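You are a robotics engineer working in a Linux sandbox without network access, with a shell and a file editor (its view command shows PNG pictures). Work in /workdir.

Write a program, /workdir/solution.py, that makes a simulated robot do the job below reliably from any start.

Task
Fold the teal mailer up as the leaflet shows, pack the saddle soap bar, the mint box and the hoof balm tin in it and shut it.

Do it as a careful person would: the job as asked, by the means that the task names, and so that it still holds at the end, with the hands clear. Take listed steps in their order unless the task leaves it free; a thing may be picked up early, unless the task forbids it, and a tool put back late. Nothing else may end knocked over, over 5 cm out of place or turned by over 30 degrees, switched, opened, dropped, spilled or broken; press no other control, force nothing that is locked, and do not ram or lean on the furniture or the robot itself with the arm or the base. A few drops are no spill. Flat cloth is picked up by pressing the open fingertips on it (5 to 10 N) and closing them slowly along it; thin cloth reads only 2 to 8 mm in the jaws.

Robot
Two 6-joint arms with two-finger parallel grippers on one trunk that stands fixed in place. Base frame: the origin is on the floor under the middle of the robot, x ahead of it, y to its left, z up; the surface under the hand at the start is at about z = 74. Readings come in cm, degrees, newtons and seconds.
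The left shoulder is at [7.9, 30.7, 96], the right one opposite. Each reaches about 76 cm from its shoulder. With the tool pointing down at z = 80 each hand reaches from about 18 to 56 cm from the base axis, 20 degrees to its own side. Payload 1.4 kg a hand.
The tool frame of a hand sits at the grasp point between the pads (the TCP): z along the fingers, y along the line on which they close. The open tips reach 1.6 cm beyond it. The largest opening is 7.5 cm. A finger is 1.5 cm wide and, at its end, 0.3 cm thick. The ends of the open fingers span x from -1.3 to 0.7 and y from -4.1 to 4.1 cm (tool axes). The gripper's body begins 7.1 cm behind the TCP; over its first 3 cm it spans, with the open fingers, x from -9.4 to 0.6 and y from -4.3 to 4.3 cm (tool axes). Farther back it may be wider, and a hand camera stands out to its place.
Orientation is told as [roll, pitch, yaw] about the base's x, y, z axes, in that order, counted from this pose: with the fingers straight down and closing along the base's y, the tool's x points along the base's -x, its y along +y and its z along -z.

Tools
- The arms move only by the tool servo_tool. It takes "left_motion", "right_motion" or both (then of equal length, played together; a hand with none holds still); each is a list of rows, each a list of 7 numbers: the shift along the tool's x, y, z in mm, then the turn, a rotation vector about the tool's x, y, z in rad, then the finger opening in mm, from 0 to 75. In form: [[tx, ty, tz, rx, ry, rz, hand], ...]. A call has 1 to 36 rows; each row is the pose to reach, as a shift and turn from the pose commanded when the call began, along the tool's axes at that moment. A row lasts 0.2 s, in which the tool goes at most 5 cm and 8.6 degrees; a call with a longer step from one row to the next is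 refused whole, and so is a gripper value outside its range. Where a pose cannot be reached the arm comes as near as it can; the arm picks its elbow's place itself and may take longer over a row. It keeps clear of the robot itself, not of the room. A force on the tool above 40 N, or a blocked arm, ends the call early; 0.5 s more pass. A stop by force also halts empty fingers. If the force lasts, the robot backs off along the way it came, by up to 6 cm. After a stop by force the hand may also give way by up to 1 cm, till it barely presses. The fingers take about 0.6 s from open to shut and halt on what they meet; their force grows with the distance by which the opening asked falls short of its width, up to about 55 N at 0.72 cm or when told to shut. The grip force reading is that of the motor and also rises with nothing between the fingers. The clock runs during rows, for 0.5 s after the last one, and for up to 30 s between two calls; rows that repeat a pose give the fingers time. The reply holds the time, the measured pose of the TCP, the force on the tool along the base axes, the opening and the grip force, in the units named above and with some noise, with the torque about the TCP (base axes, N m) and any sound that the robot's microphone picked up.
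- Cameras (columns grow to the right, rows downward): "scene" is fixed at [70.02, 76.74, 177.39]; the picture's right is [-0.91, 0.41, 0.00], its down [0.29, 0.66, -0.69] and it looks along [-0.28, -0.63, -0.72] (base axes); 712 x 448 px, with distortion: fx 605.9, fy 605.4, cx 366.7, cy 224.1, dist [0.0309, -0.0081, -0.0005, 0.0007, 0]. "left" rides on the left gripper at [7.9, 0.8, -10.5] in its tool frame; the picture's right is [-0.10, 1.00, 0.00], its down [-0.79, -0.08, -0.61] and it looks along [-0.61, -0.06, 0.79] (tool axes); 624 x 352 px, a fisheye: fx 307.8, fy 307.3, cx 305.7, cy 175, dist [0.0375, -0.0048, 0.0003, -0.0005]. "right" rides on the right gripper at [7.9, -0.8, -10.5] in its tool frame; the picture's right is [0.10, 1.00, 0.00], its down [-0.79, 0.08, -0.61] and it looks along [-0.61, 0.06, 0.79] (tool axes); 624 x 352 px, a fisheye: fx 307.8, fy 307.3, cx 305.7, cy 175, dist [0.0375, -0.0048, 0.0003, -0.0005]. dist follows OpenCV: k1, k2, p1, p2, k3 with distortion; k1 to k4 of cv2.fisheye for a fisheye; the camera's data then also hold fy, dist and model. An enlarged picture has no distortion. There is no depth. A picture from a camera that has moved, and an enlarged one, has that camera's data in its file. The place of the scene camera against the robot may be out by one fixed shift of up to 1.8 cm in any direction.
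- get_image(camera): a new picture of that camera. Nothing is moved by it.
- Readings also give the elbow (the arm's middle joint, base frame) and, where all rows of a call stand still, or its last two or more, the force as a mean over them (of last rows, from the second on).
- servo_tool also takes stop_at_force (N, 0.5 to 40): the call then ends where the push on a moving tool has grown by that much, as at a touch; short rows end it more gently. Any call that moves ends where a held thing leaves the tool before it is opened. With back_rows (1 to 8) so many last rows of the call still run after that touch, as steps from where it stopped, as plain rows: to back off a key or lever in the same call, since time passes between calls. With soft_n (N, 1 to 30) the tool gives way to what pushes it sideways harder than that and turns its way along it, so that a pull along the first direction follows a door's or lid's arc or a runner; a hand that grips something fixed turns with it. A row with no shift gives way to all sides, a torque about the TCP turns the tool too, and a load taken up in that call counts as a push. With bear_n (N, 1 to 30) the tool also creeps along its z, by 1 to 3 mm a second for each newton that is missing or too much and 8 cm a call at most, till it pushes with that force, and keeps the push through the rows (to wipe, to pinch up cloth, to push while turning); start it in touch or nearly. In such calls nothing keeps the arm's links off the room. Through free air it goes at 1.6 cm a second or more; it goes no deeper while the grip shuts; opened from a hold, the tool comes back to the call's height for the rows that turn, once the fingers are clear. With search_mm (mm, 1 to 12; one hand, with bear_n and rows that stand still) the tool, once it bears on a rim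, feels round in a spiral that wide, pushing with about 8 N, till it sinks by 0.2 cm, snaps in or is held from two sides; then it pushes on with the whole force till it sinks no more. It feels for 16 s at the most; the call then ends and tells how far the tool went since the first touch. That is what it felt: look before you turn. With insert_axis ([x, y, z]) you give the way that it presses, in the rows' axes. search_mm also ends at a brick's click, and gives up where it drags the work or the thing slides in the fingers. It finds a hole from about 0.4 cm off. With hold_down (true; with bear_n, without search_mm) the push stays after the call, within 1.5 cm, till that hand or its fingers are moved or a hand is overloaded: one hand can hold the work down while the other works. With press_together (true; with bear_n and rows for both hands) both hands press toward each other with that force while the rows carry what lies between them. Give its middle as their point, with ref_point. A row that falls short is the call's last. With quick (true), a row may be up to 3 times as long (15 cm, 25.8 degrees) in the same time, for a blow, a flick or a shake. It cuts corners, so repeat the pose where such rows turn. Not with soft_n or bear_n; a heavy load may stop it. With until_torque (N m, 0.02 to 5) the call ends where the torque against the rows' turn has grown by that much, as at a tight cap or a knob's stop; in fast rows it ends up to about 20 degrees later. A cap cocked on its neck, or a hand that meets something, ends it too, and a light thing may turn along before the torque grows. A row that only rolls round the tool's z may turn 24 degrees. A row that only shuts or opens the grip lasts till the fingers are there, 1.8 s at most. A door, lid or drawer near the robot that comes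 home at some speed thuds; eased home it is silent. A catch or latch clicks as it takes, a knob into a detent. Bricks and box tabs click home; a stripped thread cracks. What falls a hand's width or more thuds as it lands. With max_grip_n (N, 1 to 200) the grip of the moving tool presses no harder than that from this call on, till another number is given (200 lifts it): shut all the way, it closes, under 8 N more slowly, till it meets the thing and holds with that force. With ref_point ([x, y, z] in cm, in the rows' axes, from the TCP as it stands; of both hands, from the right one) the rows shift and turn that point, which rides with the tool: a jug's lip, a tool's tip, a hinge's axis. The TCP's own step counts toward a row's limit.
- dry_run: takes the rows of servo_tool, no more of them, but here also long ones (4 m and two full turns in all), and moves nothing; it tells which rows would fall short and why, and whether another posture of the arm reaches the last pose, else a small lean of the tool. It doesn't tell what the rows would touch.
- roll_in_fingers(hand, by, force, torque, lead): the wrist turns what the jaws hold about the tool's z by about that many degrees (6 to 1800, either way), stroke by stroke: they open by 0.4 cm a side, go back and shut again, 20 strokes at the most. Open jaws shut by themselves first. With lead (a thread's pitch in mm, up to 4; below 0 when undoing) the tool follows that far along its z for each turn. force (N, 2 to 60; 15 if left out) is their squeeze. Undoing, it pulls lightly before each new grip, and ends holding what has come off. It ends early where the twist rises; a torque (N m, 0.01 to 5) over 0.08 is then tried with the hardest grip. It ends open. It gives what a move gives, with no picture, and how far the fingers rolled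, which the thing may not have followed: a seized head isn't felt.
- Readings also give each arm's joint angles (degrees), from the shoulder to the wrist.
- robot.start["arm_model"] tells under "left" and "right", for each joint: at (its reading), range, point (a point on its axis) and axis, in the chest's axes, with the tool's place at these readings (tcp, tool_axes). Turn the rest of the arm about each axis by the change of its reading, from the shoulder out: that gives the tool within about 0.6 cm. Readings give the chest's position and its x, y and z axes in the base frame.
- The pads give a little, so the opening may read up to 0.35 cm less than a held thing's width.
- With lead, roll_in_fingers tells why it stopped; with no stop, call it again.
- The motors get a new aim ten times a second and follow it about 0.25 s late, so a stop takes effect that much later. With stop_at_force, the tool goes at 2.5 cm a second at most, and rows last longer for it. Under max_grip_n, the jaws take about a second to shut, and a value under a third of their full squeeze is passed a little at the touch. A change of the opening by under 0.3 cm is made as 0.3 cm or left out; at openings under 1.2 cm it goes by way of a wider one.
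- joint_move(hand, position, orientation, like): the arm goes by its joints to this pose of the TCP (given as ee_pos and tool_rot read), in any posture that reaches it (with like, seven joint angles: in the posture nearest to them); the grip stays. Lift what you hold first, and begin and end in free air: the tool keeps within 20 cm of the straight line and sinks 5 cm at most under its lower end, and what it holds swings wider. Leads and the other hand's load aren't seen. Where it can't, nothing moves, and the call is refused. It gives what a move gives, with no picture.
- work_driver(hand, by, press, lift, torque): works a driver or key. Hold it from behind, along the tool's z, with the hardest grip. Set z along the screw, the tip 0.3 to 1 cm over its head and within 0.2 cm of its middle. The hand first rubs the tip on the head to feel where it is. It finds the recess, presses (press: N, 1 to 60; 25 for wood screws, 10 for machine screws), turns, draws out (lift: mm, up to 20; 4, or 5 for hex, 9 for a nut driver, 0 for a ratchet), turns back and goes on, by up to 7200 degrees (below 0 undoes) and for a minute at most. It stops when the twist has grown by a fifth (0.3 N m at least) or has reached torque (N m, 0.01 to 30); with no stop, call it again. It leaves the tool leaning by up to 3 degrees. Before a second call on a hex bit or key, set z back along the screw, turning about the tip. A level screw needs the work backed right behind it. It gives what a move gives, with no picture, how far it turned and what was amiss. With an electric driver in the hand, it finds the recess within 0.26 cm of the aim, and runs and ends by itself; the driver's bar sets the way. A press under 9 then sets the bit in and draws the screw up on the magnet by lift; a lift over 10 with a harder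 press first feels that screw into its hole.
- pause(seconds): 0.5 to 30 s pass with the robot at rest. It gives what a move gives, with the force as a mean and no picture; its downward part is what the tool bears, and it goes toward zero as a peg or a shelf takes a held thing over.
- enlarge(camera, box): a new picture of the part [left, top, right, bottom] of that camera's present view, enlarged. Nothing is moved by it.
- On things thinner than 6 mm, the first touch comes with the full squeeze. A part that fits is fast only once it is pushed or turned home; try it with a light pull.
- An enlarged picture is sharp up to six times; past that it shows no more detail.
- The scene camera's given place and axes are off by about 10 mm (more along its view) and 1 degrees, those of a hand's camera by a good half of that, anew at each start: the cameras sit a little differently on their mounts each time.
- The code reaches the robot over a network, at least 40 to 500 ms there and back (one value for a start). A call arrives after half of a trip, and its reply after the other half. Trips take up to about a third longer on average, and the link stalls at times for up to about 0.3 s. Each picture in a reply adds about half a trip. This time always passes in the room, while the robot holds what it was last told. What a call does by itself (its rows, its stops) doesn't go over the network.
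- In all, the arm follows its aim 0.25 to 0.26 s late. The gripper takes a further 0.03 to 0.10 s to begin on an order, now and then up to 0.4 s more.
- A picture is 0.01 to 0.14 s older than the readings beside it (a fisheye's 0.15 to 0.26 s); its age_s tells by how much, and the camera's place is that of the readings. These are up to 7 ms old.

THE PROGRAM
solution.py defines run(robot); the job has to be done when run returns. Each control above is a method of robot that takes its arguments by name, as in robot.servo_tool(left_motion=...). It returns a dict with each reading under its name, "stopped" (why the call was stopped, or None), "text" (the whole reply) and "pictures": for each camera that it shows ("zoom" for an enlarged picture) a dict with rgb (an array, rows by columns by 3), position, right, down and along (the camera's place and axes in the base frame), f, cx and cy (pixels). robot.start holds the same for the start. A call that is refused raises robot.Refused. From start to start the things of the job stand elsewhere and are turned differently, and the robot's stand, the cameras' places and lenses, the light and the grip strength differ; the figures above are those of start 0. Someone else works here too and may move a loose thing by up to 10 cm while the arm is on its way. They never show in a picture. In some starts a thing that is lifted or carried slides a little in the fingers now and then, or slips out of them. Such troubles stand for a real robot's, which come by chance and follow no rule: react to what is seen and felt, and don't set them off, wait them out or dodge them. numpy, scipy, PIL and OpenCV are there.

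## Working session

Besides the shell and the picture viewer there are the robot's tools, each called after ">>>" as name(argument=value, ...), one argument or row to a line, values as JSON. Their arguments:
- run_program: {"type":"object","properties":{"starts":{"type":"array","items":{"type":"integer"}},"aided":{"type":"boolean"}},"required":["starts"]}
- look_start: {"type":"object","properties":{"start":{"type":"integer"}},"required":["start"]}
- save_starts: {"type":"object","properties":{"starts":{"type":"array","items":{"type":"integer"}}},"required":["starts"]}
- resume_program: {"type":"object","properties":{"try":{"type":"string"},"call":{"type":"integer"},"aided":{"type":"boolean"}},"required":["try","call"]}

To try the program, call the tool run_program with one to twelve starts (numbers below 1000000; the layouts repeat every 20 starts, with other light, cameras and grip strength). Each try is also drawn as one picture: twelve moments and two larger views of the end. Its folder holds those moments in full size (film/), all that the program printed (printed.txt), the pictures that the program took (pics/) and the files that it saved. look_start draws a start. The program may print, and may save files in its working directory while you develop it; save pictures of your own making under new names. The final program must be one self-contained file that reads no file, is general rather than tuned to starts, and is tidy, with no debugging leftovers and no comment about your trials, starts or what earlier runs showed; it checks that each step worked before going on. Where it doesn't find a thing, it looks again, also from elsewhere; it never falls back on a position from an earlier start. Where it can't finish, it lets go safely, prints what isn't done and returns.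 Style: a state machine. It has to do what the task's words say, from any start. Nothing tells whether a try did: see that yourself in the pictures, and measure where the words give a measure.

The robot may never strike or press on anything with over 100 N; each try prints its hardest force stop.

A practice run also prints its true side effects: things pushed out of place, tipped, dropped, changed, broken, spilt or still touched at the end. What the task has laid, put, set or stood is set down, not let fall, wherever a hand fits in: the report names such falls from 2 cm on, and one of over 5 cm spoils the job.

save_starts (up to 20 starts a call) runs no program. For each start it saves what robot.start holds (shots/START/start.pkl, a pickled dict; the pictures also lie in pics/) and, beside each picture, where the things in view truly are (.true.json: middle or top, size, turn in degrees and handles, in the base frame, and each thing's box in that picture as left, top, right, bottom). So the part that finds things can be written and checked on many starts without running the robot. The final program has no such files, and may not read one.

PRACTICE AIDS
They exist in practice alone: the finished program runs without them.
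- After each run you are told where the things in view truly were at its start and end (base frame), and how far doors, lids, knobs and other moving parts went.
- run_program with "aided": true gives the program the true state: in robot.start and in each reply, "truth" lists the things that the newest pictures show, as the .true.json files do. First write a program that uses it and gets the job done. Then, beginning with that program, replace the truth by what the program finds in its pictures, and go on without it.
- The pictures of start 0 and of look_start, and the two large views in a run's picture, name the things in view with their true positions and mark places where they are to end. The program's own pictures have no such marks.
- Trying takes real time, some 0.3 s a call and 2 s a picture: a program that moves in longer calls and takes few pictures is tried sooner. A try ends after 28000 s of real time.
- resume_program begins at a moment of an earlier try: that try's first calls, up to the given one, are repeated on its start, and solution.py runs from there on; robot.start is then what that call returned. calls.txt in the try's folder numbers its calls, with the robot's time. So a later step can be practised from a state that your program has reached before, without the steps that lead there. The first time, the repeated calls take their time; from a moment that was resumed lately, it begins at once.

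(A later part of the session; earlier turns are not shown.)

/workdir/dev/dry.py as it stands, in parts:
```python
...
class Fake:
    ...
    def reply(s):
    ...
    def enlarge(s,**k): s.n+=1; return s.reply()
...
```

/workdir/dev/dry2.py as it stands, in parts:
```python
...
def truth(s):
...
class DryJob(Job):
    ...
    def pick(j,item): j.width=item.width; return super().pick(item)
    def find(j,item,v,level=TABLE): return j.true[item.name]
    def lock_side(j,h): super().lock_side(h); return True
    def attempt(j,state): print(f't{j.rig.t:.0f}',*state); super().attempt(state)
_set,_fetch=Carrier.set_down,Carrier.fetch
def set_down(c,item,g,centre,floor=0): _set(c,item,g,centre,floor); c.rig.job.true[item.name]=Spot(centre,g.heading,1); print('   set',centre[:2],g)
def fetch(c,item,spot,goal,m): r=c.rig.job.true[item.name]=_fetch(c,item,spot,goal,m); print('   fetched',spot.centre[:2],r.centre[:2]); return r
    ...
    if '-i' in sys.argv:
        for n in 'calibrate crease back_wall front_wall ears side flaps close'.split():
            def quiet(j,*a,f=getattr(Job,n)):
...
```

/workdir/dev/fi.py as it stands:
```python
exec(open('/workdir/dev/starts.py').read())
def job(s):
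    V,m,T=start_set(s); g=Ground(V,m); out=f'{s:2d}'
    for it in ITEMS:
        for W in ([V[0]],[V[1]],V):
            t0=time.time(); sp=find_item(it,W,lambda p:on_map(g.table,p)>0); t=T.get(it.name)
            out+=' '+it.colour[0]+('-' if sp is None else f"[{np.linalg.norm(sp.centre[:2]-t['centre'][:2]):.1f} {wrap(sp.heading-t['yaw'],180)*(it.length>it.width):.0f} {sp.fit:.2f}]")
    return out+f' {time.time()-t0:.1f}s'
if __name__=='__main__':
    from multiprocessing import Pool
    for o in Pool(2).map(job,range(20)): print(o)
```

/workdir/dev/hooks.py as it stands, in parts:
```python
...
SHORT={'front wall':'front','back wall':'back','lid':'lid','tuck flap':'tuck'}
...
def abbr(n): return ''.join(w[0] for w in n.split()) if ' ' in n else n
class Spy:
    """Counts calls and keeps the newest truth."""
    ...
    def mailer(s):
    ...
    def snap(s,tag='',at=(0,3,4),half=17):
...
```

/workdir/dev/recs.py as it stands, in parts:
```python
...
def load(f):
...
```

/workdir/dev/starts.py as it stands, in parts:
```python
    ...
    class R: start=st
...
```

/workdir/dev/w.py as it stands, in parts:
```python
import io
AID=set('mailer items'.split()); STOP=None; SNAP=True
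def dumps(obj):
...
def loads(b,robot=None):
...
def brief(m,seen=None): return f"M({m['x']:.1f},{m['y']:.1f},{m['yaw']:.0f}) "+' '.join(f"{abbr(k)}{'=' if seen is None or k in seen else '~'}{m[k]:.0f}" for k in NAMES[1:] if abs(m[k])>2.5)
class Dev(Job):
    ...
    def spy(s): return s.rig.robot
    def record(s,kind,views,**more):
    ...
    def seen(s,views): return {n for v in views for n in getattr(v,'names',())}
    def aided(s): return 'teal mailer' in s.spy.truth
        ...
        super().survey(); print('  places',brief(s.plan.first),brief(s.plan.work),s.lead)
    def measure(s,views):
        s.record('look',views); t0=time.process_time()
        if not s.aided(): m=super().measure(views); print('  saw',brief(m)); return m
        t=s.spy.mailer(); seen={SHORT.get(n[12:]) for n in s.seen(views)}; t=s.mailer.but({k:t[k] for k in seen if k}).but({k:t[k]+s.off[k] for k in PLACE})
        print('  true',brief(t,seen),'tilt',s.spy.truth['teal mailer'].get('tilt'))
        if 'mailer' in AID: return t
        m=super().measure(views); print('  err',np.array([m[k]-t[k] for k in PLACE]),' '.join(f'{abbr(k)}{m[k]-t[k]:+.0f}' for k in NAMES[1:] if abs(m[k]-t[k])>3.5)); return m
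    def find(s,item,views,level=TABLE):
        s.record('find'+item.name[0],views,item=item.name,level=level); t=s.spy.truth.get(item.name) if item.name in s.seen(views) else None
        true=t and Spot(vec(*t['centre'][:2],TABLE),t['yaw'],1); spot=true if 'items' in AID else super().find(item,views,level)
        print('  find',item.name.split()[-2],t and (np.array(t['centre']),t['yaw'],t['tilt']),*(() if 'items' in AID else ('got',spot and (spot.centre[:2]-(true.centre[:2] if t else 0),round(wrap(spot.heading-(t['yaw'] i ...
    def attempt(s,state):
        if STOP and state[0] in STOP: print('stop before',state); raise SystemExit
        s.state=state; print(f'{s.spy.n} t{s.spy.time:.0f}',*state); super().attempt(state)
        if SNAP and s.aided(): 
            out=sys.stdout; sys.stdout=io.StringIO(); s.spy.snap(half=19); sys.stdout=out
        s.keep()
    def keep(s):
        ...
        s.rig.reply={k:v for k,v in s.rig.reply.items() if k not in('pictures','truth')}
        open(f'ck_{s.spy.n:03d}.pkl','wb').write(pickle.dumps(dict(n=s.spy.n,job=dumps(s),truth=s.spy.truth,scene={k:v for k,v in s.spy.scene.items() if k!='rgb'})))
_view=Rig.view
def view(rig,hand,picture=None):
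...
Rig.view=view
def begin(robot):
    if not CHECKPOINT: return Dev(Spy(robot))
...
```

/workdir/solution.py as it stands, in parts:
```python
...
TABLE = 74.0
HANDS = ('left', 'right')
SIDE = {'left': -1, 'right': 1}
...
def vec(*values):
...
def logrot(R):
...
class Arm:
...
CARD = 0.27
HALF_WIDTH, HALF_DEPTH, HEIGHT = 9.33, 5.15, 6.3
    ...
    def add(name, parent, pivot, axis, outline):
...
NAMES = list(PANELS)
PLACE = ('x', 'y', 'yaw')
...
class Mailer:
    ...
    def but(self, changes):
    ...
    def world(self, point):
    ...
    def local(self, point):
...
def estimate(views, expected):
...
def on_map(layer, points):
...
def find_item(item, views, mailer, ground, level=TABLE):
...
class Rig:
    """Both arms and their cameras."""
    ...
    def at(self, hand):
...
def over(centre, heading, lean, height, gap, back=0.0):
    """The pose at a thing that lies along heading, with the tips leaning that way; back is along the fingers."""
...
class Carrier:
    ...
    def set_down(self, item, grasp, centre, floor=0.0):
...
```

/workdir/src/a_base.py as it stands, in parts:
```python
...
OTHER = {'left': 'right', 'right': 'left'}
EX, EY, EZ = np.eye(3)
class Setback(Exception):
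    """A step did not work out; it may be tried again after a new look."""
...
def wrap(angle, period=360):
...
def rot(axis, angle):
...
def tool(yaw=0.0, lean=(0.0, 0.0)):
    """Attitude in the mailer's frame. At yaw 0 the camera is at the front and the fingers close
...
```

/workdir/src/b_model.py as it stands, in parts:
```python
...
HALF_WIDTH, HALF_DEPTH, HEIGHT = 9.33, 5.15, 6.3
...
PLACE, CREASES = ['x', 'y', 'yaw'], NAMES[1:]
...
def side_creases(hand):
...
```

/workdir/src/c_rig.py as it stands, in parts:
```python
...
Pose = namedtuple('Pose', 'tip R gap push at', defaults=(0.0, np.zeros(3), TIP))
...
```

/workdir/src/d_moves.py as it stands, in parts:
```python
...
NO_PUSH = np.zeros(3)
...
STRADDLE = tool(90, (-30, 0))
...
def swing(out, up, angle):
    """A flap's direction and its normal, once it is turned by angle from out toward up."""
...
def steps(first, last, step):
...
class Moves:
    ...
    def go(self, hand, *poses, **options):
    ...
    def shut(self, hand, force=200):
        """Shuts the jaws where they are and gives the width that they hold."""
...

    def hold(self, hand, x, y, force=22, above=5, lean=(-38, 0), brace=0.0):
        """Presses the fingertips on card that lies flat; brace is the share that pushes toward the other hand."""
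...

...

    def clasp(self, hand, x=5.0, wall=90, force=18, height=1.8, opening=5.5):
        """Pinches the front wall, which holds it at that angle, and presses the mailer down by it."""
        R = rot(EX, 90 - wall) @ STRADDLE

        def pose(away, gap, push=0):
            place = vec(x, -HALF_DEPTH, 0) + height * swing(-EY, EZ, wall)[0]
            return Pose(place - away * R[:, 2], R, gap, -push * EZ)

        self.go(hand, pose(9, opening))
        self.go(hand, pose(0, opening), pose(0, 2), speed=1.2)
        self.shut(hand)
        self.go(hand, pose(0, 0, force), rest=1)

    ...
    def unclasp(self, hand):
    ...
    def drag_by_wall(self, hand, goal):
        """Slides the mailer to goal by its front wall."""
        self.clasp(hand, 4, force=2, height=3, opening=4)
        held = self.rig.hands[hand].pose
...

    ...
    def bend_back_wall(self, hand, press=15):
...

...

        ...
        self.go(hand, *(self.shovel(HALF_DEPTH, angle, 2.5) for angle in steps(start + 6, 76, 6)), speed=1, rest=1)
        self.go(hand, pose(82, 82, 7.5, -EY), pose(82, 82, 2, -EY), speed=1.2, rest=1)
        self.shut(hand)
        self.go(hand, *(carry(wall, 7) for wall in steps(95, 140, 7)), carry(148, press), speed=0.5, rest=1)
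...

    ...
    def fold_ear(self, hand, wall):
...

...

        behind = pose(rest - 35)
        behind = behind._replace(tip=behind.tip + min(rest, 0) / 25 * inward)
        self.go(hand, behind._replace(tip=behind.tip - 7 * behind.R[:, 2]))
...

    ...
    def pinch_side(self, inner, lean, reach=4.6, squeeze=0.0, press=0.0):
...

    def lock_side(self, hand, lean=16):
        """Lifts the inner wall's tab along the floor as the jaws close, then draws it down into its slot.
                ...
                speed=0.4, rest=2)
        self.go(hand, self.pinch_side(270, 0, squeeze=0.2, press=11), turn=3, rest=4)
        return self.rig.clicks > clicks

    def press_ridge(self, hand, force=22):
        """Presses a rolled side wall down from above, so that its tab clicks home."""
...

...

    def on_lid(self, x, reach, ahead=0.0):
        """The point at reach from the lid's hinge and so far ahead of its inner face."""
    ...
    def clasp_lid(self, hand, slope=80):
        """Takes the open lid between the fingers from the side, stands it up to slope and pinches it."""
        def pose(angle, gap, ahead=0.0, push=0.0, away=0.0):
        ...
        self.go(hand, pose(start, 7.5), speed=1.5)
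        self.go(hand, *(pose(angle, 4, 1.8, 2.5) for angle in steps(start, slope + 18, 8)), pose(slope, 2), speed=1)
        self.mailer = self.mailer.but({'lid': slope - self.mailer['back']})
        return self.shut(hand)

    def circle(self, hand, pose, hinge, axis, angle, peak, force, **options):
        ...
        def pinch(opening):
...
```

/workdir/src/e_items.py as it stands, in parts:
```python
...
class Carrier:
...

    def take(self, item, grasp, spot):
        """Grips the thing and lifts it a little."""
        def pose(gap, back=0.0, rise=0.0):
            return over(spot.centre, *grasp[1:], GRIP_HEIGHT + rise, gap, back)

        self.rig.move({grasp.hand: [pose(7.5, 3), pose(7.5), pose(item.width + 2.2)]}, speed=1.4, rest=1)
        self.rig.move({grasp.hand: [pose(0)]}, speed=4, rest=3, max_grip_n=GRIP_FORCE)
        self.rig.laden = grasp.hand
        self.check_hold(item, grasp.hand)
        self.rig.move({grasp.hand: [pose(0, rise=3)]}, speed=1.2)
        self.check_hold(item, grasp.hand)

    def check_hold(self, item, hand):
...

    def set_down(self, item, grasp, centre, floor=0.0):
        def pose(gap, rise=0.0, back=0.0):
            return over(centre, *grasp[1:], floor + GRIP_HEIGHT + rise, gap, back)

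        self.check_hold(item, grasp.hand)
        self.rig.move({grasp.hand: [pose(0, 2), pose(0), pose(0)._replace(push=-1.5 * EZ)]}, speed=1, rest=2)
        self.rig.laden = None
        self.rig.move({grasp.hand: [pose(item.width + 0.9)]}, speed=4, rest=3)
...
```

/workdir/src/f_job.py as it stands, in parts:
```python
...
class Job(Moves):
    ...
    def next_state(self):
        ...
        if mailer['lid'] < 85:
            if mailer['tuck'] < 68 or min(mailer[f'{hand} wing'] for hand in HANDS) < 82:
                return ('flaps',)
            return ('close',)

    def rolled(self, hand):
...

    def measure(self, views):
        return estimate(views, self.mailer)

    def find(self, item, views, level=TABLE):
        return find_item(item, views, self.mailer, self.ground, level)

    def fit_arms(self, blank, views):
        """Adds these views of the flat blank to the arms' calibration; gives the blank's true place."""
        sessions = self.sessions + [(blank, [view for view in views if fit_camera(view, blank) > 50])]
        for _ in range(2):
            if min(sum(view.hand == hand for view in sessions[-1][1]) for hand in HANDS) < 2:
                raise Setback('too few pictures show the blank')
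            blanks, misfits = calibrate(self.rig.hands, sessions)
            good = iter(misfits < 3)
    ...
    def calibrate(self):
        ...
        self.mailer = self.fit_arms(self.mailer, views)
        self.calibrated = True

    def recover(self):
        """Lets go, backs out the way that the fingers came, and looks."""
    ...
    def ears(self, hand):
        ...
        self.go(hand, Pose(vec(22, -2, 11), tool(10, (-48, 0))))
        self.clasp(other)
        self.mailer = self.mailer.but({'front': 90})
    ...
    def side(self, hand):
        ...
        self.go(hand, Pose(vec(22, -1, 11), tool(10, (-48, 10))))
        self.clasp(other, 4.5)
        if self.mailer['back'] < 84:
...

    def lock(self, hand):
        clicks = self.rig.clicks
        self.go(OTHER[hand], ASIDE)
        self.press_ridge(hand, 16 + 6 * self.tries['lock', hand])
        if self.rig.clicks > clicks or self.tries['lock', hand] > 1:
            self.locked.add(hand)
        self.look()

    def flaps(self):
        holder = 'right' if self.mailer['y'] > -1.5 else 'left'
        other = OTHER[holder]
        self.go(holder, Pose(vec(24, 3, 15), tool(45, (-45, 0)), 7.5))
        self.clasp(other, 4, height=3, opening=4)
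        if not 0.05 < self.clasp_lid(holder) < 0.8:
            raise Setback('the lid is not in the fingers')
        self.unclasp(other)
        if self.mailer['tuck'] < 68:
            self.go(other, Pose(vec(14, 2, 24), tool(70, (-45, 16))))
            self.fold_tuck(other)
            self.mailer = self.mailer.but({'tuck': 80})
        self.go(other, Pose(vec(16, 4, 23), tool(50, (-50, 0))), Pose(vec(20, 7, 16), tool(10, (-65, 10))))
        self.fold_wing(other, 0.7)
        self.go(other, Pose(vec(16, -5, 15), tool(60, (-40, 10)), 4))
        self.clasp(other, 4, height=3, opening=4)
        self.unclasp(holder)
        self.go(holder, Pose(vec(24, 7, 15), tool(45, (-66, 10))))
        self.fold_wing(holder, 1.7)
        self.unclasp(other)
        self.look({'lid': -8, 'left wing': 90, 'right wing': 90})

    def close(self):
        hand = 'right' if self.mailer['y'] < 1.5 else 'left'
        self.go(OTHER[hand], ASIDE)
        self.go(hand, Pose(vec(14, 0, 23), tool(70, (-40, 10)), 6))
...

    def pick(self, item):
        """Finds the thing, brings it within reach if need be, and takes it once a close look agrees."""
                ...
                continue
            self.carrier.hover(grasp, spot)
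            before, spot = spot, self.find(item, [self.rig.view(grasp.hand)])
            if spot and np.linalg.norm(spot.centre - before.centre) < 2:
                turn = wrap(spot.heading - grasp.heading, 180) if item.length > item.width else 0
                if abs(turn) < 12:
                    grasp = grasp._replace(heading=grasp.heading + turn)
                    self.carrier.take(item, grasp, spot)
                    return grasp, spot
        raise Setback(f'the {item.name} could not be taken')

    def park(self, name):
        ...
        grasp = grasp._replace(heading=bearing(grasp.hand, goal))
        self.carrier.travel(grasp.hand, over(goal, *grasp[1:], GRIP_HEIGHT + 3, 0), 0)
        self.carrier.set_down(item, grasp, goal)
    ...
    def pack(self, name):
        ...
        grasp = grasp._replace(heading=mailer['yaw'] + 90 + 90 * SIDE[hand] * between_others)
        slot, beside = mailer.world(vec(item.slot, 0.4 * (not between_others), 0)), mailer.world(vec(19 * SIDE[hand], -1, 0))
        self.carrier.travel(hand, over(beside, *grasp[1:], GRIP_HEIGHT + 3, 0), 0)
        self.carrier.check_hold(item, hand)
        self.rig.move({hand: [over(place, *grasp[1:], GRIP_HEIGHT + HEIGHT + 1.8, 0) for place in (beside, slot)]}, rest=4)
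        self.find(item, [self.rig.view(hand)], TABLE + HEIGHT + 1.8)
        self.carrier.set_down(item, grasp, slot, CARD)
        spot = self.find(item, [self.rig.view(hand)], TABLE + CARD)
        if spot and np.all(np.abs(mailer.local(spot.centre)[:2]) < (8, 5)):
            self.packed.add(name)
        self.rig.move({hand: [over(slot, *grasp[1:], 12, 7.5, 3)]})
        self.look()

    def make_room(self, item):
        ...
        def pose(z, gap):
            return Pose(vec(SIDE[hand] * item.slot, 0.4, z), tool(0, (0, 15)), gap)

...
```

```bash
cd /workdir; export OMP_NUM_THREADS=1
python3 - <<'E'
p='src/f_job.py'; s=open(p).read()
s=s.replace('''    def measure(self, views):
        return estimate(views, self.mailer)

    def find(self, item, views, level=TABLE):
        return find_item(item, views, self.mailer, self.ground, level)
''','''    def measure(self, views):
        fixed = [name for hand in self.locked for name in side_creases(hand)]
        mailer, self.agreement = estimate(views, self.mailer, [name for name in CREASES if name not in fixed])
        return mailer

    def in_box(self, points):
        return np.all(np.abs(self.mailer.local(points)[..., :2]) < (8, 4.6), -1)

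    def find(self, item, views, boxed=False):
        if boxed:
            return find_item(item, views, self.in_box, CARD)
        return find_item(item, views, lambda points: on_map(self.ground.table, points) > 0)
''')
s=s.replace('''        self.find(item, [self.rig.view(hand)], TABLE + HEIGHT + 1.8)
        self.carrier.set_down(item, grasp, slot, CARD)
        spot = self.find(item, [self.rig.view(hand)], TABLE + CARD)
        if spot and np.all(np.abs(mailer.local(spot.centre)[:2]) < (8, 5)):
            self.packed.add(name)
        self.rig.move({hand: [over(slot, *grasp[1:], 12, 7.5, 3)]})
        self.look()
''','''        self.carrier.set_down(item, grasp, slot, CARD)
        self.rig.move({hand: [over(slot, *grasp[1:], 12, 7.5, 3)]}, rest=4)
        if self.find(item, [self.rig.view(hand)], True):
            self.packed.add(name)
        self.look()
''')
open(p,'w').write(s)
p='dev/build.py'
open(p,'w').write('''"""build.py [experiment.py[,more.py] [checkpoint.pkl ...]] -> solution.py (no argument: the final program)"""
import sys,glob,base64,zlib,pickle
s=''.join(open(f).read() for f in sorted(glob.glob('/workdir/src/*.py')))
if len(sys.argv)>1:
    s+=open('/workdir/dev/hooks.py').read()
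    B=[open(f,'rb').read() for f in sys.argv[2:]]; s+=f"CHECKPOINTS={[base64.b64encode(zlib.compress(b)) for b in B]!r}\\n"
    s+=''.join(open(f).read() for f in sys.argv[1].split(','))
open('/workdir/solution.py','w').write(s); compile(s,'solution.py','exec')
''')
p='dev/w.py'; s=open(p).read()
s=s.replace("AID=set('mailer items'.split()); STOP=None; SNAP=True","STOP=None; SNAP=False; TRACE=(); FIRST=None; COUNT=None")
i=s.index("    def measure(s,views):"); j=s.index("    def attempt(s,state):")
s=s[:i]+'''    def measure(s,views):
        s.record('look',views); m=super().measure(views); err=''
        if s.aided():
            t=s.spy.mailer(); seen={SHORT.get(n[12:]) for n in s.seen(views)}
            err=f"| {np.array([m[k]-t[k]-s.off[k] for k in PLACE])} "+' '.join(f'{abbr(k)}{m[k]-t[k]:+.0f}' for k in NAMES[1:] if k in seen and abs(m[k]-t[k])>5)
        print(f'  saw a{s.agreement:.2f}',brief(m),err); return m
    def find(s,item,views,boxed=False):
        s.record('find'+item.name[0],views,item=item.name,level=TABLE+CARD*boxed); t=s.spy.truth.get(item.name) if item.name in s.seen(views) else None
        spot=super().find(item,views,boxed)
        print('  find',item.name.split()[-2],spot and f'{(s.mailer.local(spot.centre) if boxed else spot.centre)[:2]} {spot.heading:.0f} f{spot.fit:.2f}',*(('err',spot.centre[:2]-t['centre'][:2]) if t and spot else ())); return spot
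'''+s[j:]
s=s.replace("        s.state=state; print","        s.done=getattr(s,'done',0)+1\n        if COUNT and s.done>COUNT: raise SystemExit\n        s.state=state; print")
s=s.replace("dict(n=s.spy.n,job=dumps(s),","dict(n=s.spy.n,time=s.spy.time,job=dumps(s),")
i=s.index("def begin(robot):")
s=s[:i]+'''_move=Rig.move
def move(rig,paths,**o):
    f=sys._getframe(1); names=[]
    while f: names.append((f.f_code.co_name,f.f_lineno)); f=f.f_back
    names=[n for n in names if n[0] not in('go','move')]; hit=[n for n in names if n[0] in TRACE]
    try: _move(rig,paths,**o)
    finally:
        if hit:
            m=JOB.mailer; n=rig.robot.n
            for h in HANDS:
                p,w=rig.at(h),rig.hands[h].pose; k=vec(SIDE[h],1,1)
                if h in paths or np.abs(p.tip-w.tip).max()>.6: print(f"    {n} {names[0][0]} {h[0]}{'' if h in paths else '(idle)'} tip={(m.local(p.tip)*k).round(1)} e={((p.tip-w.tip)@m.R*k).round(1)} dR={(logrot(p.R@w.R.T)@m.R).round(0)} g={p.gap:.2f}")
            if SNAP: zoom(rig.robot,m)
Rig.move=move
def zoom(spy,m,at=(0,3,5),half=17):
    c=spy.scene; d=m.world(at)-c['position']; z=d@c['along']; u=c['cx']+c['f']*(d@c['right'])/z; v=c['cy']+c['f']*(d@c['down'])/z; r=half*c['f']/z
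    spy.enlarge(camera='scene',box=[int(b) for b in (max(0,u-r*1.5),max(0,v-r),min(712,u+r*1.5),min(448,v+r))])
def begin(robot):
    if not CHECKPOINTS: return Dev(Spy(robot))
    D=[pickle.loads(zlib.decompress(base64.b64decode(c))) for c in CHECKPOINTS]; J=[(d,loads(d['job'],Spy(robot,d['n']))) for d in D]
    d,job=min(J,key=lambda j:abs(j[1].rig.reply['time']-robot.start['time'])); spy=job.rig.robot; spy.scene=d['scene']
    if spy.truth or 'truth' in robot.start: spy.truth=d['truth']
    job.done=0; job.tries.clear(); job.__dict__.update({k:v for k,v in Job(type('R',(),{'start':FAKE(job)})).__dict__.items() if k not in job.__dict__} if 0 else {}); return job
@logged
def run(robot):
    global JOB
    JOB=job=begin(robot)
    try:
        if FIRST: FIRST(job)
        job.run(); print(f'end {job.spy.n} t{job.spy.time:.0f}')
    except SystemExit: pass
'''
s=s.replace("; job.__dict__.update({k:v for k,v in Job(type('R',(),{'start':FAKE(job)})).__dict__.items() if k not in job.__dict__} if 0 else {})","")
s=s.replace('''        if SNAP and s.aided(): 
            out=sys.stdout; sys.stdout=io.StringIO(); s.spy.snap(half=19); sys.stdout=out
''','')
open(p,'w').write(s)
E
cat > dev/o.py <<'E'
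TRACE=('fold_ear','clasp'); SNAP=True; COUNT=1
def FIRST(job):
    if job.spy.n<200: job.mailer=job.mailer.but({'left back ear':-39})
    job.look(); job.mailer=job.mailer.but({'left front ear':job.mailer['left front ear']})
E
python3 dev/build.py dev/w.py,dev/o.py runs/079_start2/ck_156.pkl runs/079_start2/ck_228.pkl; python3 -c "
import json;print(json.load(open('start0/pics/000_scene.json')))"; ls runs/079_start2/pics | head -40
```

```text
{'position': [70.02, 76.74, 177.39], 'right': [-0.9127, 0.4086, 0.0], 'down': [0.2943, 0.6573, -0.6938], 'along': [-0.2835, -0.6332, -0.7202], 'f': 605.9, 'cx': 366.7, 'cy': 224.1, 'fy': 605.4, 'dist': [0.0309, -0.0081, -0.0005, 0.0007, 0], 'model': 'radial', 'age_s': 0.113}
000_left.json
000_left.png
000_right.json
000_right.png
000_scene.json
000_scene.png
002_left.json
002_left.png
003_right.json
003_right.png
006_left.json
006_left.png
007_right.json
007_right.png
009_left.json
009_left.png
010_right.json
010_right.png
013_left.json
013_left.png
014_right.json
014_right.png
016_left.json
016_left.png
017_right.json
017_right.png
020_zoom.json
020_zoom.png
024_right.json
024_right.png
034_right.json
034_right.png
037_zoom.json
037_zoom.png
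046_left.json
046_left.png
047_right.json
047_right.png
048_zoom.json
048_zoom.png
```

>>> resume_program(
  try="079_start2",
  call=156,
  aided=true,
)

```text
start 2: the program ran to its end; ended at 382 s after 35 calls; force stops 0; side effects: none; picture: runs/080_start2/film.png
truly, at the start (base frame, cm): teal mailer middle [34.2, 9.2, 74.1], turned -88.0 degrees; saddle soap bar middle [41.1, 51.0, 74.9], turned 147.0 degrees; teal mailer inside top [34.6, 9.2, 74.3], turned -88.0 degrees; mint box middle [48.9, 35.1, 74.8], turned 125.0 degrees; hoof balm tin middle [42.7, -18.8, 74.9], turned -44.0 degrees; teal mailer right front ear middle [26.5, -2.4, 74.1], turned to -0.0 degrees (shut 90.0, open 0.0); teal mailer right outer wall middle [34.7, -3.3, 74.1], turned to -0.0 degrees (shut 90.0, open 0.0); teal mailer front wall middle [26.0, 8.8, 74.1], turned to 0.0 degrees (shut 90.0, open 0.0); teal mailer right wall top middle [34.8, -6.8, 74.1], turned to -0.0 degrees (shut 90.0, open 0.0); teal mailer left inner wall middle [33.5, 28.5, 74.1], turned to -0.0 degrees (shut 90.0, open 0.0); teal mailer left wall top middle [33.6, 25.1, 74.1], turned to -0.0 degrees (shut 90.0, open 0.0); teal mailer right inner wall middle [35.0, -10.2, 74.1], turned to -0.0 degrees (shut 90.0, open 0.0); teal mailer left outer wall middle [33.8, 21.6, 74.1], turned to -0.0 degrees (shut 90.0, open 0.0); teal mailer left front ear middle [25.7, 20.1, 74.1], turned to -0.0 degrees (shut 90.0, open 0.0); teal mailer right back ear middle [42.8, -1.8, 74.1], turned to 0.0 degrees (shut 90.0, open 0.0); teal mailer left back ear middle [42.0, 20.7, 74.1], turned to 0.0 degrees (shut 90.0, open 0.0)
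truly, at the end (base frame, cm): teal mailer middle [38.6, 0.1, 74.2], turned -91.0 degrees; saddle soap bar middle [41.1, 51.0, 74.9], turned 147.0 degrees; teal mailer inside top [39.0, 0.1, 74.3], turned -91.0 degrees; mint box middle [48.9, 35.1, 74.8], turned 125.0 degrees; hoof balm tin middle [50.5, -29.5, 74.9], turned -60.0 degrees; teal mailer right front ear middle [32.4, -10.9, 77.2], turned to -22.4 degrees (shut 90.0, open 0.0); teal mailer left front ear middle [35.8, 8.8, 77.2], turned to 98.4 degrees (shut 90.0, open 0.0); teal mailer right lid wing middle [48.4, -10.5, 83.8], turned to 9.5 degrees (shut 90.0, open 0.0); teal mailer left back ear middle [42.2, 8.9, 77.5], turned to 93.1 degrees (shut 90.0, open 0.0); teal mailer left lid wing middle [48.9, 10.5, 83.4], turned to -1.1 degrees (shut 90.0, open 0.0); teal mailer right wall top middle [38.4, -15.9, 74.2], turned to 0.3 degrees (shut 90.0, open 0.0); teal mailer right outer wall middle [38.4, -12.4, 74.2], turned to 0.0 degrees (shut 90.0, open 0.0); teal mailer left wall top middle [38.8, 16.1, 74.2], turned to 0.3 degrees (shut 90.0, open 0.0); teal mailer right inner wall middle [38.4, -19.3, 74.2], turned to -0.0 degrees (shut 90.0, open 0.0); teal mailer left outer wall middle [38.7, 12.6, 74.1], turned to 0.0 degrees (shut 90.0, open 0.0); teal mailer left inner wall middle [38.8, 19.5, 74.2], turned to 0.2 degrees (shut 90.0, open 0.0)
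truly, parts that move: teal mailer right front ear turns from 90 (shut) to 0 (open) degrees: -0 at the start, -46.2 to -0 on the way, -22.4 at the end; teal mailer right outer wall turns from 90 (shut) to 0 (open) degrees: -0 at the start, -0 to 3 on the way, 0 at the end; teal mailer front wall turns from 90 (shut) to 0 (open) degrees: 0 at the start, 0 to 151.6 on the way, 89.4 at the end; teal mailer right wall top turns from 90 (shut) to 0 (open) degrees: -0 at the start, -0 to 0.3 on the way, 0.3 at the end; teal mailer left inner wall turns from 90 (shut) to 0 (open) degrees: -0 at the start, -0 to 0.2 on the way, 0.2 at the end; teal mailer left wall top turns from 90 (shut) to 0 (open) degrees: -0 at the start, -0 to 0.3 on the way, 0.3 at the end; teal mailer right inner wall turns from 90 (shut) to 0 (open) degrees: -0 at the start, -0 to -0 on the way, -0 at the end; teal mailer left outer wall turns from 90 (shut) to 0 (open) degrees: -0 at the start, -0 to 3.1 on the way, 0 at the end
```

>>> resume_program(
  try="079_start2",
  call=228,
  aided=true,
)

```text
start 2: the program ran to its end; ended at 527 s after 17 calls; force stops 0; side effects: none; picture: runs/081_start2/film.png
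truly, at the start (base frame, cm): teal mailer middle [34.2, 9.2, 74.1], turned -88.0 degrees; saddle soap bar middle [41.1, 51.0, 74.9], turned 147.0 degrees; teal mailer inside top [34.6, 9.2, 74.3], turned -88.0 degrees; mint box middle [48.9, 35.1, 74.8], turned 125.0 degrees; hoof balm tin middle [42.7, -18.8, 74.9], turned -44.0 degrees; teal mailer right front ear middle [26.5, -2.4, 74.1], turned to -0.0 degrees (shut 90.0, open 0.0); teal mailer right outer wall middle [34.7, -3.3, 74.1], turned to -0.0 degrees (shut 90.0, open 0.0); teal mailer front wall middle [26.0, 8.8, 74.1], turned to 0.0 degrees (shut 90.0, open 0.0); teal mailer right wall top middle [34.8, -6.8, 74.1], turned to -0.0 degrees (shut 90.0, open 0.0); teal mailer left inner wall middle [33.5, 28.5, 74.1], turned to -0.0 degrees (shut 90.0, open 0.0); teal mailer left wall top middle [33.6, 25.1, 74.1], turned to -0.0 degrees (shut 90.0, open 0.0); teal mailer right inner wall middle [35.0, -10.2, 74.1], turned to -0.0 degrees (shut 90.0, open 0.0); teal mailer left outer wall middle [33.8, 21.6, 74.1], turned to -0.0 degrees (shut 90.0, open 0.0); teal mailer left front ear middle [25.7, 20.1, 74.1], turned to -0.0 degrees (shut 90.0, open 0.0); teal mailer right back ear middle [42.8, -1.8, 74.1], turned to 0.0 degrees (shut 90.0, open 0.0); teal mailer left back ear middle [42.0, 20.7, 74.1], turned to 0.0 degrees (shut 90.0, open 0.0)
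truly, at the end (base frame, cm): teal mailer middle [38.3, -0.1, 74.2], turned -90.0 degrees; saddle soap bar middle [41.1, 51.0, 74.9], turned 147.0 degrees; teal mailer inside top [38.7, -0.1, 74.3], turned -90.0 degrees; mint box middle [48.9, 35.1, 74.8], turned 125.0 degrees; hoof balm tin middle [50.5, -29.5, 74.9], turned -60.0 degrees; teal mailer right wall top middle [38.3, -9.1, 80.5], turned to 80.4 degrees (shut 90.0, open 0.0); teal mailer right lid wing middle [46.9, -10.5, 84.3], turned to 9.5 degrees (shut 90.0, open 0.0); teal mailer left front ear middle [35.4, 8.6, 77.2], turned to 97.5 degrees (shut 90.0, open 0.0); teal mailer right outer wall middle [38.3, -9.4, 77.3], turned to 89.6 degrees (shut 90.0, open 0.0); teal mailer right inner wall middle [38.3, -8.7, 77.5], turned to 98.9 degrees (shut 90.0, open 0.0); teal mailer left lid wing middle [47.2, 10.5, 84.0], turned to -1.1 degrees (shut 90.0, open 0.0); teal mailer right back ear middle [41.3, -9.1, 77.2], turned to 89.5 degrees (shut 90.0, open 0.0); teal mailer left wall top middle [38.3, 15.9, 74.2], turned to 0.2 degrees (shut 90.0, open 0.0); teal mailer left outer wall middle [38.3, 12.4, 74.2], turned to -0.0 degrees (shut 90.0, open 0.0); teal mailer left inner wall middle [38.3, 19.3, 74.2], turned to 0.1 degrees (shut 90.0, open 0.0); teal mailer left back ear middle [45.0, 10.7, 77.1], turned to -38.8 degrees (shut 90.0, open 0.0)
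truly, parts that move: teal mailer right front ear turns from 90 (shut) to 0 (open) degrees: -0 at the start, -25.1 to 164.2 on the way, 89.5 at the end; teal mailer right outer wall turns from 90 (shut) to 0 (open) degrees: -0 at the start, -0 to 90.6 on the way, 89.6 at the end; teal mailer front wall turns from 90 (shut) to 0 (open) degrees: 0 at the start, 0 to 92.7 on the way, 89.6 at the end; teal mailer right wall top turns from 90 (shut) to 0 (open) degrees: -0 at the start, -0 to 99.2 on the way, 80.4 at the end; teal mailer left inner wall turns from 90 (shut) to 0 (open) degrees: -0 at the start, -0 to 0.2 on the way, 0.1 at the end; teal mailer left wall top turns from 90 (shut) to 0 (open) degrees: -0 at the start, -0 to 0.3 on the way, 0.2 at the end; teal mailer right inner wall turns from 90 (shut) to 0 (open) degrees: -0 at the start, -0 to 104.1 on the way, 98.9 at the end; teal mailer left outer wall turns from 90 (shut) to 0 (open) degrees: -0 at the start, -0 to 4.1 on the way, -0 at the end
```

```bash
cd /workdir; cat runs/080_start2/log.txt runs/081_start2/log.txt | cut -c1-220; ls runs/081_start2/pics | grep png | tail -12
```

```text
  saw a0.90 M(38.7,0.0,-91) front=88 back=89 lid=-40 lfe=-22 lbe=-41 rfe=-22 rbe=-40 rw=10 rt=3 | [ 0.19 -0.03 -0.03] 
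159 t320 ears left
    161 clasp r tip=[ 9.6 -5.2  9.5] e=[ 0.1 -0.  -0.1] dR=[-0. -0. -0.] g=5.49
    163 clasp r tip=[ 4.9 -4.9  1.8] e=[-0.1  0.3 -0. ] dR=[ 0. -0. -0.] g=1.98
    165 shut r tip=[ 4.9 -4.9  1.8] e=[-0.1  0.3 -0. ] dR=[ 0. -0. -0.] g=0.19
    167 clasp r tip=[ 5.2 -5.1  1.5] e=[ 0.2  0.  -0.3] dR=[ 0. -1. -0.] g=0.19
    169 fold_ear l tip=[16.6 -9.8  5.4] e=[ 0.3 -0.8 -0.2] dR=[-2.  1. -1.] g=0.00
    171 fold_ear l tip=[ 10.7 -10.2   2.2] e=[ 0.5 -1.1  0.1] dR=[-3. -0.  1.] g=0.00
    173 fold_ear l tip=[ 6.5 -3.4  2.1] e=[ 0.  -0.3 -0.1] dR=[-0. -0. -0.] g=0.00
    176 fold_ear l tip=[17.9 -2.2  5.8] e=[-0.   0.3 -0.2] dR=[ 1. -0.  0.] g=0.00
    178 fold_ear l tip=[15.4 10.1  5.4] e=[ 0.1  0.1 -0. ] dR=[1. 0. 0.] g=0.00
    180 fold_ear l tip=[ 9.1 10.   2.1] e=[-0.1 -0.1  0.1] dR=[ 0. -0. -0.] g=0.00
    182 fold_ear l tip=[6.  4.6 2.7] e=[0.  0.6 0.5] dR=[ 1. -0.  1.] g=0.00
    185 fold_ear l tip=[17.9  1.7  5.9] e=[ 0.1  0.5 -0.2] dR=[1. 1. 0.] g=0.00
  saw a0.85 M(39.4,-0.1,-91) front=88 back=81 lid=-43 lfe=99 lbe=95 rfe=-22 rbe=-39 rw=10 ro=-3 ri=5 | [ 0.12 -0.03  0.81] 
  saw a0.83 M(40.7,0.6,-90) front=89 back=89 lid=-43 lfe=103 lbe=-41 rfe=90 rbe=90 rw=9 ro=90 rt=80 ri=99 | [0.19 0.09 0.47] lfe+5
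231 t504 shift
    233 clasp r tip=[ 8.5 -5.2 10.7] e=[-0.  -0.1 -0.1] dR=[-1.  0. -1.] g=4.03
    235 clasp r tip=[ 4.1 -5.1  3. ] e=[ 0.1  0.1 -0. ] dR=[ 0. -0. -0.] g=2.01
    237 shut r tip=[ 4.  -5.1  3. ] e=[ 0.  0. -0.] dR=[-0. -0. -0.] g=0.22
    239 clasp r tip=[ 4.1 -5.1  3. ] e=[ 0.1  0.1 -0. ] dR=[-0. -0. -0.] g=0.22
  saw a0.86 M(39.2,-0.1,-90) front=89 back=90 lid=-44 lfe=101 lbe=-40 li=3 rfe=90 rbe=90 rw=9 ro=90 rt=80 ri=99 | [0.15 0.11 0.27] 
273_zoom.png
275_left.png
276_right.png
279_zoom.png
281_zoom.png
283_zoom.png
285_zoom.png
290_left.png
291_right.png
```

```bash
cd /workdir; export OMP_NUM_THREADS=1
python3 - <<'E'
p='src/d_moves.py'; s=open(p).read()
def rep(a,b):
    global s
    assert s.count(a)==1,(s.count(a),a); s=s.replace(a,b)
rep('''    def hold(self, hand, x, y''','''    def pinch(self, hand, what):
        """Shuts the jaws on one layer of card, once the hand has got to where it was sent."""
        if np.linalg.norm(self.rig.at(hand).tip - self.rig.hands[hand].pose.tip) > 1.8 or not 0.05 < self.shut(hand) < 0.7:
            raise Setback(f'the {what} is not in the fingers')

    def hold(self, hand, x, y''')
rep('''    def clasp(self, hand, x=5.0, wall=90, force=18, height=1.8, opening=5.5):
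        """Pinches the front wall, which holds it at that angle, and presses the mailer down by it."""
        R = rot(EX, 90 - wall) @ STRADDLE

        def pose(away, gap, push=0):
            place = vec(x, -HALF_DEPTH, 0) + height * swing(-EY, EZ, wall)[0]
            return Pose(place - away * R[:, 2], R, gap, -push * EZ)

        self.go(hand, pose(9, opening))
        self.go(hand, pose(0, opening), pose(0, 2), speed=1.2)
        self.shut(hand)
''','''    def clasp(self, hand, x=4.0, force=18, height=1.8, opening=5.5):
        """Pinches the front wall, which holds it upright, and presses the mailer down by it."""
        def pose(away, gap, push=0):
            return Pose(vec(x, -HALF_DEPTH, height) - away * STRADDLE[:, 2], STRADDLE, gap, -push * EZ)

        self.go(hand, pose(9, opening))
        self.go(hand, pose(0, opening), pose(0, 2), speed=1.2)
        self.pinch(hand, 'front wall')
''')
rep("self.clasp(hand, 4, force=2, height=3, opening=4)","self.clasp(hand, force=2, height=3, opening=4)")
rep('''pose(82, 82, 2, -EY), speed=1.2, rest=1)
        self.shut(hand)''','''pose(82, 82, 2, -EY), speed=1.2, rest=1)
        self.pinch(hand, 'lid')''')
rep("behind.tip + min(rest, 0) / 25 * inward)","behind.tip + (min(rest, 0) / 25 - 0.6 - 0.6 * back) * inward)")
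rep('''    def lock_side(self, hand, lean=16):''','''    def lock_side(self, hand, press=11, lean=16):''')
rep("squeeze=0.2, press=11), turn=3","squeeze=press / 55, press=press), turn=3")
i=s.index("    def press_ridge("); j=s.index("    def on_lid(")
s=s[:i]+'''    def straddle_side(self, hand):
        pose = self.pinch_side(238, -8, 3)
        self.go(hand, pose._replace(tip=pose.tip + 7 * EZ), rest=1)
        self.go(hand, pose, speed=1.2)

'''+s[j:]
rep('''        """Takes the open lid between the fingers from the side, stands it up to slope and pinches it."""''',
'''        """Takes the open lid between the fingers from the side, bends it upright and holds it at slope."""''')
rep('''        self.go(hand, *(pose(angle, 4, 1.8, 2.5) for angle in steps(start, slope + 18, 8)), pose(slope, 2), speed=1)
        self.mailer = self.mailer.but({'lid': slope - self.mailer['back']})
        return self.shut(hand)
''','''        self.go(hand, *(pose(angle, 4, 1.8, 2.5) for angle in steps(start, slope + 8, 8)), pose(slope, 2), speed=1)
        self.pinch(hand, 'lid')
        self.go(hand, *(pose(angle, 0, 0, 3.5) for angle in steps(slope + 8, 108, 7)), speed=0.6, turn=4, rest=5)
        self.go(hand, pose(95, 0), pose(slope, 0), speed=0.8, turn=4)
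        self.mailer = self.mailer.but({'lid': slope - self.mailer['back']})
''')
open(p,'w').write(s)

p='src/e_items.py'; s=open(p).read()
rep('''    def take(self, item, grasp, spot):
        """Grips the thing and lifts it a little."""
        def pose(gap, back=0.0, rise=0.0):
            return over(spot.centre, *grasp[1:], GRIP_HEIGHT + rise, gap, back)

        self.rig.move({grasp.hand: [pose(7.5, 3), pose(7.5), pose(item.width + 2.2)]}, speed=1.4, rest=1)
        self.rig.move({grasp.hand: [pose(0)]}, speed=4, rest=3, max_grip_n=GRIP_FORCE)
        self.rig.laden = grasp.hand
        self.check_hold(item, grasp.hand)
        self.rig.move({grasp.hand: [pose(0, rise=3)]}, speed=1.2)
        self.check_hold(item, grasp.hand)
''','''    def reach_round(self, grasp, spot):
        self.rig.move({grasp.hand: [over(spot.centre, *grasp[1:], GRIP_HEIGHT, 7.5, back) for back in (3, 0)]},
                      speed=1.4, rest=3)

    def back_off(self, hand):
        pose = self.rig.hands[hand].pose
        self.rig.move({hand: [pose._replace(tip=pose.tip + 7 * EZ)]}, rest=3)

    def take(self, item, grasp, spot):
        """Grips the thing and lifts it a little."""
        def pose(gap, rise=0.0):
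            return over(spot.centre, *grasp[1:], GRIP_HEIGHT + rise, gap)

        self.rig.move({grasp.hand: [pose(item.width + 2.2)]}, speed=1.4)
        self.rig.move({grasp.hand: [pose(0)]}, speed=4, rest=3, max_grip_n=GRIP_FORCE)
        self.rig.laden = grasp.hand
        self.check_hold(item, grasp.hand)
        self.rig.move({grasp.hand: [pose(0, 2)]}, speed=1.2)
        self.check_hold(item, grasp.hand)
''')
rep('''    def set_down(self, item, grasp, centre, floor=0.0):
        def pose(gap, rise=0.0, back=0.0):
            return over(centre, *grasp[1:], floor + GRIP_HEIGHT + rise, gap, back)

        self.check_hold(item, grasp.hand)
        self.rig.move({grasp.hand: [pose(0, 2), pose(0), pose(0)._replace(push=-1.5 * EZ)]}, speed=1, rest=2)
''','''    def set_down(self, item, grasp, centre, floor=0.0, slide=NO_PUSH):
        """Lowers the thing at centre, slides it on by so much, and lets go."""
        def pose(gap, rise=0.0, back=0.0, slid=1):
            return over(centre + slid * slide, *grasp[1:], floor + GRIP_HEIGHT + rise, gap, back)

        self.check_hold(item, grasp.hand)
        self.rig.move({grasp.hand: [pose(0, 2.5, slid=0), pose(0, 0.7, slid=0), pose(0, 0.4), pose(0),
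                                    pose(0)._replace(push=-1.5 * EZ)]}, speed=1, rest=2)
''')
open(p,'w').write(s)

p='src/f_job.py'; s=open(p).read()
rep('''            if mailer['tuck'] < 68 or min(mailer[f'{hand} wing'] for hand in HANDS) < 82:
                return ('flaps',)
            return ('close',)
''','''            if mailer['tuck'] < 65 and min(mailer[f'{hand} wing'] for hand in HANDS) < 40:
                return ('tuck',)
            for hand in HANDS:
                if mailer[f'{hand} wing'] < 84 - 4 * self.tries['wing', hand]:
                    return 'wing', hand
            return ('close',)
''')
rep("        self.calibrated = True\n","        self.calibrated = True\n        self.look()\n")
rep("self.clasp(other, 4.5)","self.clasp(other)")
i=s.index("    def lock(self"); j=s.index("    def close(self")
s=s[:i]+'''    def lock(self, hand):
        self.go(OTHER[hand], ASIDE)
        self.straddle_side(hand)
        if self.lock_side(hand, 12 + 4 * self.tries['lock', hand]) or self.tries['lock', hand] > 1:
            self.locked.add(hand)
        self.unclasp(hand)
        self.look()

    def tuck(self):
        """One hand holds the lid upright while the other folds the tuck flap and the wing on its side."""
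        holder = min(HANDS, key=lambda hand: (self.mailer[f'{hand} wing'] > 40, SIDE[hand] * (self.mailer['y'] + 1.5) < 0))
        other = OTHER[holder]
        self.go(holder, Pose(vec(24, 3, 15), tool(45, (-45, 0)), 7.5))
        self.clasp(other, force=12, height=3, opening=4)
        self.clasp_lid(holder)
        self.unclasp(other)
        self.go(other, Pose(vec(14, 2, 24), tool(70, (-45, 16))))
        self.fold_tuck(other)
        if self.mailer[f'{other} wing'] < 84:
            self.go(other, Pose(vec(16, 4, 23), tool(50, (-50, 0))), Pose(vec(20, 7, 16), tool(10, (-65, 10))))
            self.fold_wing(other, 0.7)
        self.unclasp(holder)
        self.look({'lid': -8, 'tuck': 80, f'{other} wing': 92})

    def wing(self, hand):
        other = OTHER[hand]
        self.go(hand, Pose(vec(24, 7, 15), tool(30, (-60, 10))))
        self.clasp(other, force=14, height=3, opening=4)
        self.fold_wing(hand, 1.7)
        self.unclasp(other)
        self.look({f'{hand} wing': 88})

'''+s[j:]
i=s.index("            self.carrier.hover(grasp, spot)"); j=s.index("        raise Setback(f'the {item.name} could not be taken')")
s=s[:i]+'''            self.carrier.hover(grasp, spot)
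            agreed, grasp, spot = self.look_closely(item, grasp, spot, 2.0)
            if agreed:
                self.carrier.reach_round(grasp, spot)
                agreed, grasp, spot = self.look_closely(item, grasp, spot, 1.2)
                if agreed:
                    self.carrier.take(item, grasp, spot)
                    return grasp, spot
                self.carrier.back_off(grasp.hand)
'''+s[j:]
rep('''    def pick(self, item):''','''    def look_closely(self, item, grasp, spot, tolerance):
        """Whether the hand's camera finds the thing where the grasp expects it; and both, set right."""
        found = self.find(item, [self.rig.view(grasp.hand)])
        if not found:
            return False, grasp, None
        turn = wrap(found.heading - grasp.heading, 180) if item.length > item.width else 0
        agreed = np.linalg.norm(found.centre - spot.centre) < tolerance and abs(turn) < 12
        return agreed, grasp._replace(heading=grasp.heading + turn), found

    def pick(self, item):''')
rep('''        slot, beside = mailer.world(vec(item.slot, 0.4 * (not between_others), 0)), mailer.world(vec(19 * SIDE[hand], -1, 0))
        self.carrier.travel(hand, over(beside, *grasp[1:], GRIP_HEIGHT + 3, 0), 0)''','''        slot, beside = mailer.world(item.slot * EX), mailer.world(vec(19 * SIDE[hand], -1, 0))
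        self.carrier.travel(hand, over(beside, *grasp[1:], GRIP_HEIGHT + 2, 0), 0)''')
rep("self.carrier.set_down(item, grasp, slot, CARD)","self.carrier.set_down(item, grasp, slot, CARD, 1.1 * mailer.R[:, 1])")
rep("self.carrier.travel(grasp.hand, over(goal, *grasp[1:], GRIP_HEIGHT + 3, 0), 0)","self.carrier.travel(grasp.hand, over(goal, *grasp[1:], GRIP_HEIGHT + 3, 0), 0)")
rep("vec(SIDE[hand] * item.slot, 0.4, z)","vec(SIDE[hand] * item.slot, 1.1, z)")
open(p,'w').write(s)
E
sed -i "s/def find(j,item,v,level=TABLE): return j.true\[item.name\]/def find(j,item,v,boxed=False): return j.true[item.name]/; s/def lock_side(j,h): super().lock_side(h)/def lock_side(j,h,*a): super().lock_side(h,*a)/; s/side flaps close/side tuck wing close/" dev/dry2.py; python3 dev/dry2.py 7
```

```text
t0 survey
[[38.5, 0.0, -90], [38.5, 0.0, -90]] right
t21 calibrate
t102 crease
   tip_base:998 card 0.3@0/17 rfinger/right wing
   raise_back_wall:1003 card 0.3@0/18 rfinger/right wing
t179 back_wall
t229 front_wall
   hold:889 card 0.3@4/16 lbody/left wing
   let_go:916 card 0.3@0/14 lbody/left wing
t270 ears left
   shut:875 card 0.1@0/4 rfinger/front
   clasp:899 card 0.1@0/9 rfinger/front
   unclasp:912 card -0.1@0/17 rfinger/front
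t328 ears right
   clasp:897 card 0.3@9/10 lfinger/front
   shut:875 card 0.4@0/4 lfinger/front
   clasp:899 card 0.4@0/9 lfinger/front
   unclasp:912 card -0.1@0/17 lfinger/front
t386 side right
   clasp:897 card 0.3@9/10 lfinger/front
   shut:875 card 0.4@0/4 lfinger/front
   clasp:899 card 0.4@0/9 lfinger/front
   tilt:905 card 0.4@0/12 lfinger/front
   unclasp:912 card 0.4@0/17 lfinger/front
   unclasp:912 card 0.0@0/14 rfinger/right front ear
t465 side left
   shut:875 card 0.0@0/4 rfinger/front
   clasp:899 card 0.0@0/9 rfinger/front
   tilt:905 card 0.0@0/12 rfinger/front
   unclasp:912 card 0.0@0/17 rfinger/front
   unclasp:912 card 0.0@0/14 lfinger/left front ear
t536 pack saddle soap barTraceback (most recent call last):
  File "/workdir/dev/dry2.py", line 68, in <module>
    j.run(); print('time',round(j.rig.t))
    ~~~~~^^
  File "<string>", line 1480, in run
  File "/workdir/dev/dry2.py", line 49, in attempt
    def attempt(j,state): print(f't{j.rig.t:.0f}',*state); super().attempt(state)
                                                           ~~~~~~~~~~~~~~~^^^^^^^
  File "<string>", line 1484, in attempt
  File "<string>", line 1823, in pack
TypeError: set_down() takes from 4 to 5 positional arguments but 6 were given
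```

```bash
cd /workdir; export OMP_NUM_THREADS=1; sed -i 's/CARD, 1.1 \* mailer.R\[:, 1\])/CARD, (0 if between_others else 1.1) * mailer.R[:, 1])/' src/f_job.py; sed -i 's/def set_down(c,item,g,centre,floor=0): _set(c,item,g,centre,floor)/def set_down(c,item,g,centre,*a): _set(c,item,g,centre,*a)/' dev/dry2.py; python3 dev/dry2.py 7 | sed -n '/pack saddle/,$p'
cat > dev/o.py <<'E'
TRACE=('clasp_lid','fold_wing','take_lid','lower_lid'); SNAP=False; COUNT=5
def FIRST(job): job.look()
E
python3 dev/build.py dev/w.py,dev/o.py runs/079_start7/ck_291.pkl
```

```text
t536 pack saddle soap bar
   set_down:1359 card 0.1@0/4 lfinger/left inner
   set_down:1360 card 0.2@0/10 lfinger/left inner
   set [38.3  3.1] Grasp(hand='left', heading=0.0, lean=35)
t576 pack mint box
   set_down:1356 card 0.3@10/14 lfinger/lid
   set_down:1359 card 0.2@0/4 lfinger/right top
   set_down:1360 card 0.5@0/11 lfinger/right top
   set [38.3 -5.3] Grasp(hand='left', heading=0.0, lean=12)
t620 pack hoof balm tin
   set [38.3 -1.2] Grasp(hand='right', heading=90.0, lean=12)
t675 tuck
   shut:875 card 0.1@0/4 lfinger/front
   clasp:899 card 0.1@0/6 lfinger/front
   unclasp:912 card 0.1@0/14 lfinger/front
   unclasp:912 card 0.2@0/10 rfinger/right wing
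t767 wing right
   shut:875 card 0.1@0/4 lfinger/front
   clasp:899 card 0.1@0/7 lfinger/front
   fold_wing:1225 card 0.0@0/17 rfinger/right wing
   unclasp:912 card 0.1@0/15 lfinger/front
t810 close
   lower_lid:1258 card -0.1@0/21 rfinger/tuck
   let_go:916 card 0.0@0/7 rbody/tuck
time 844
```

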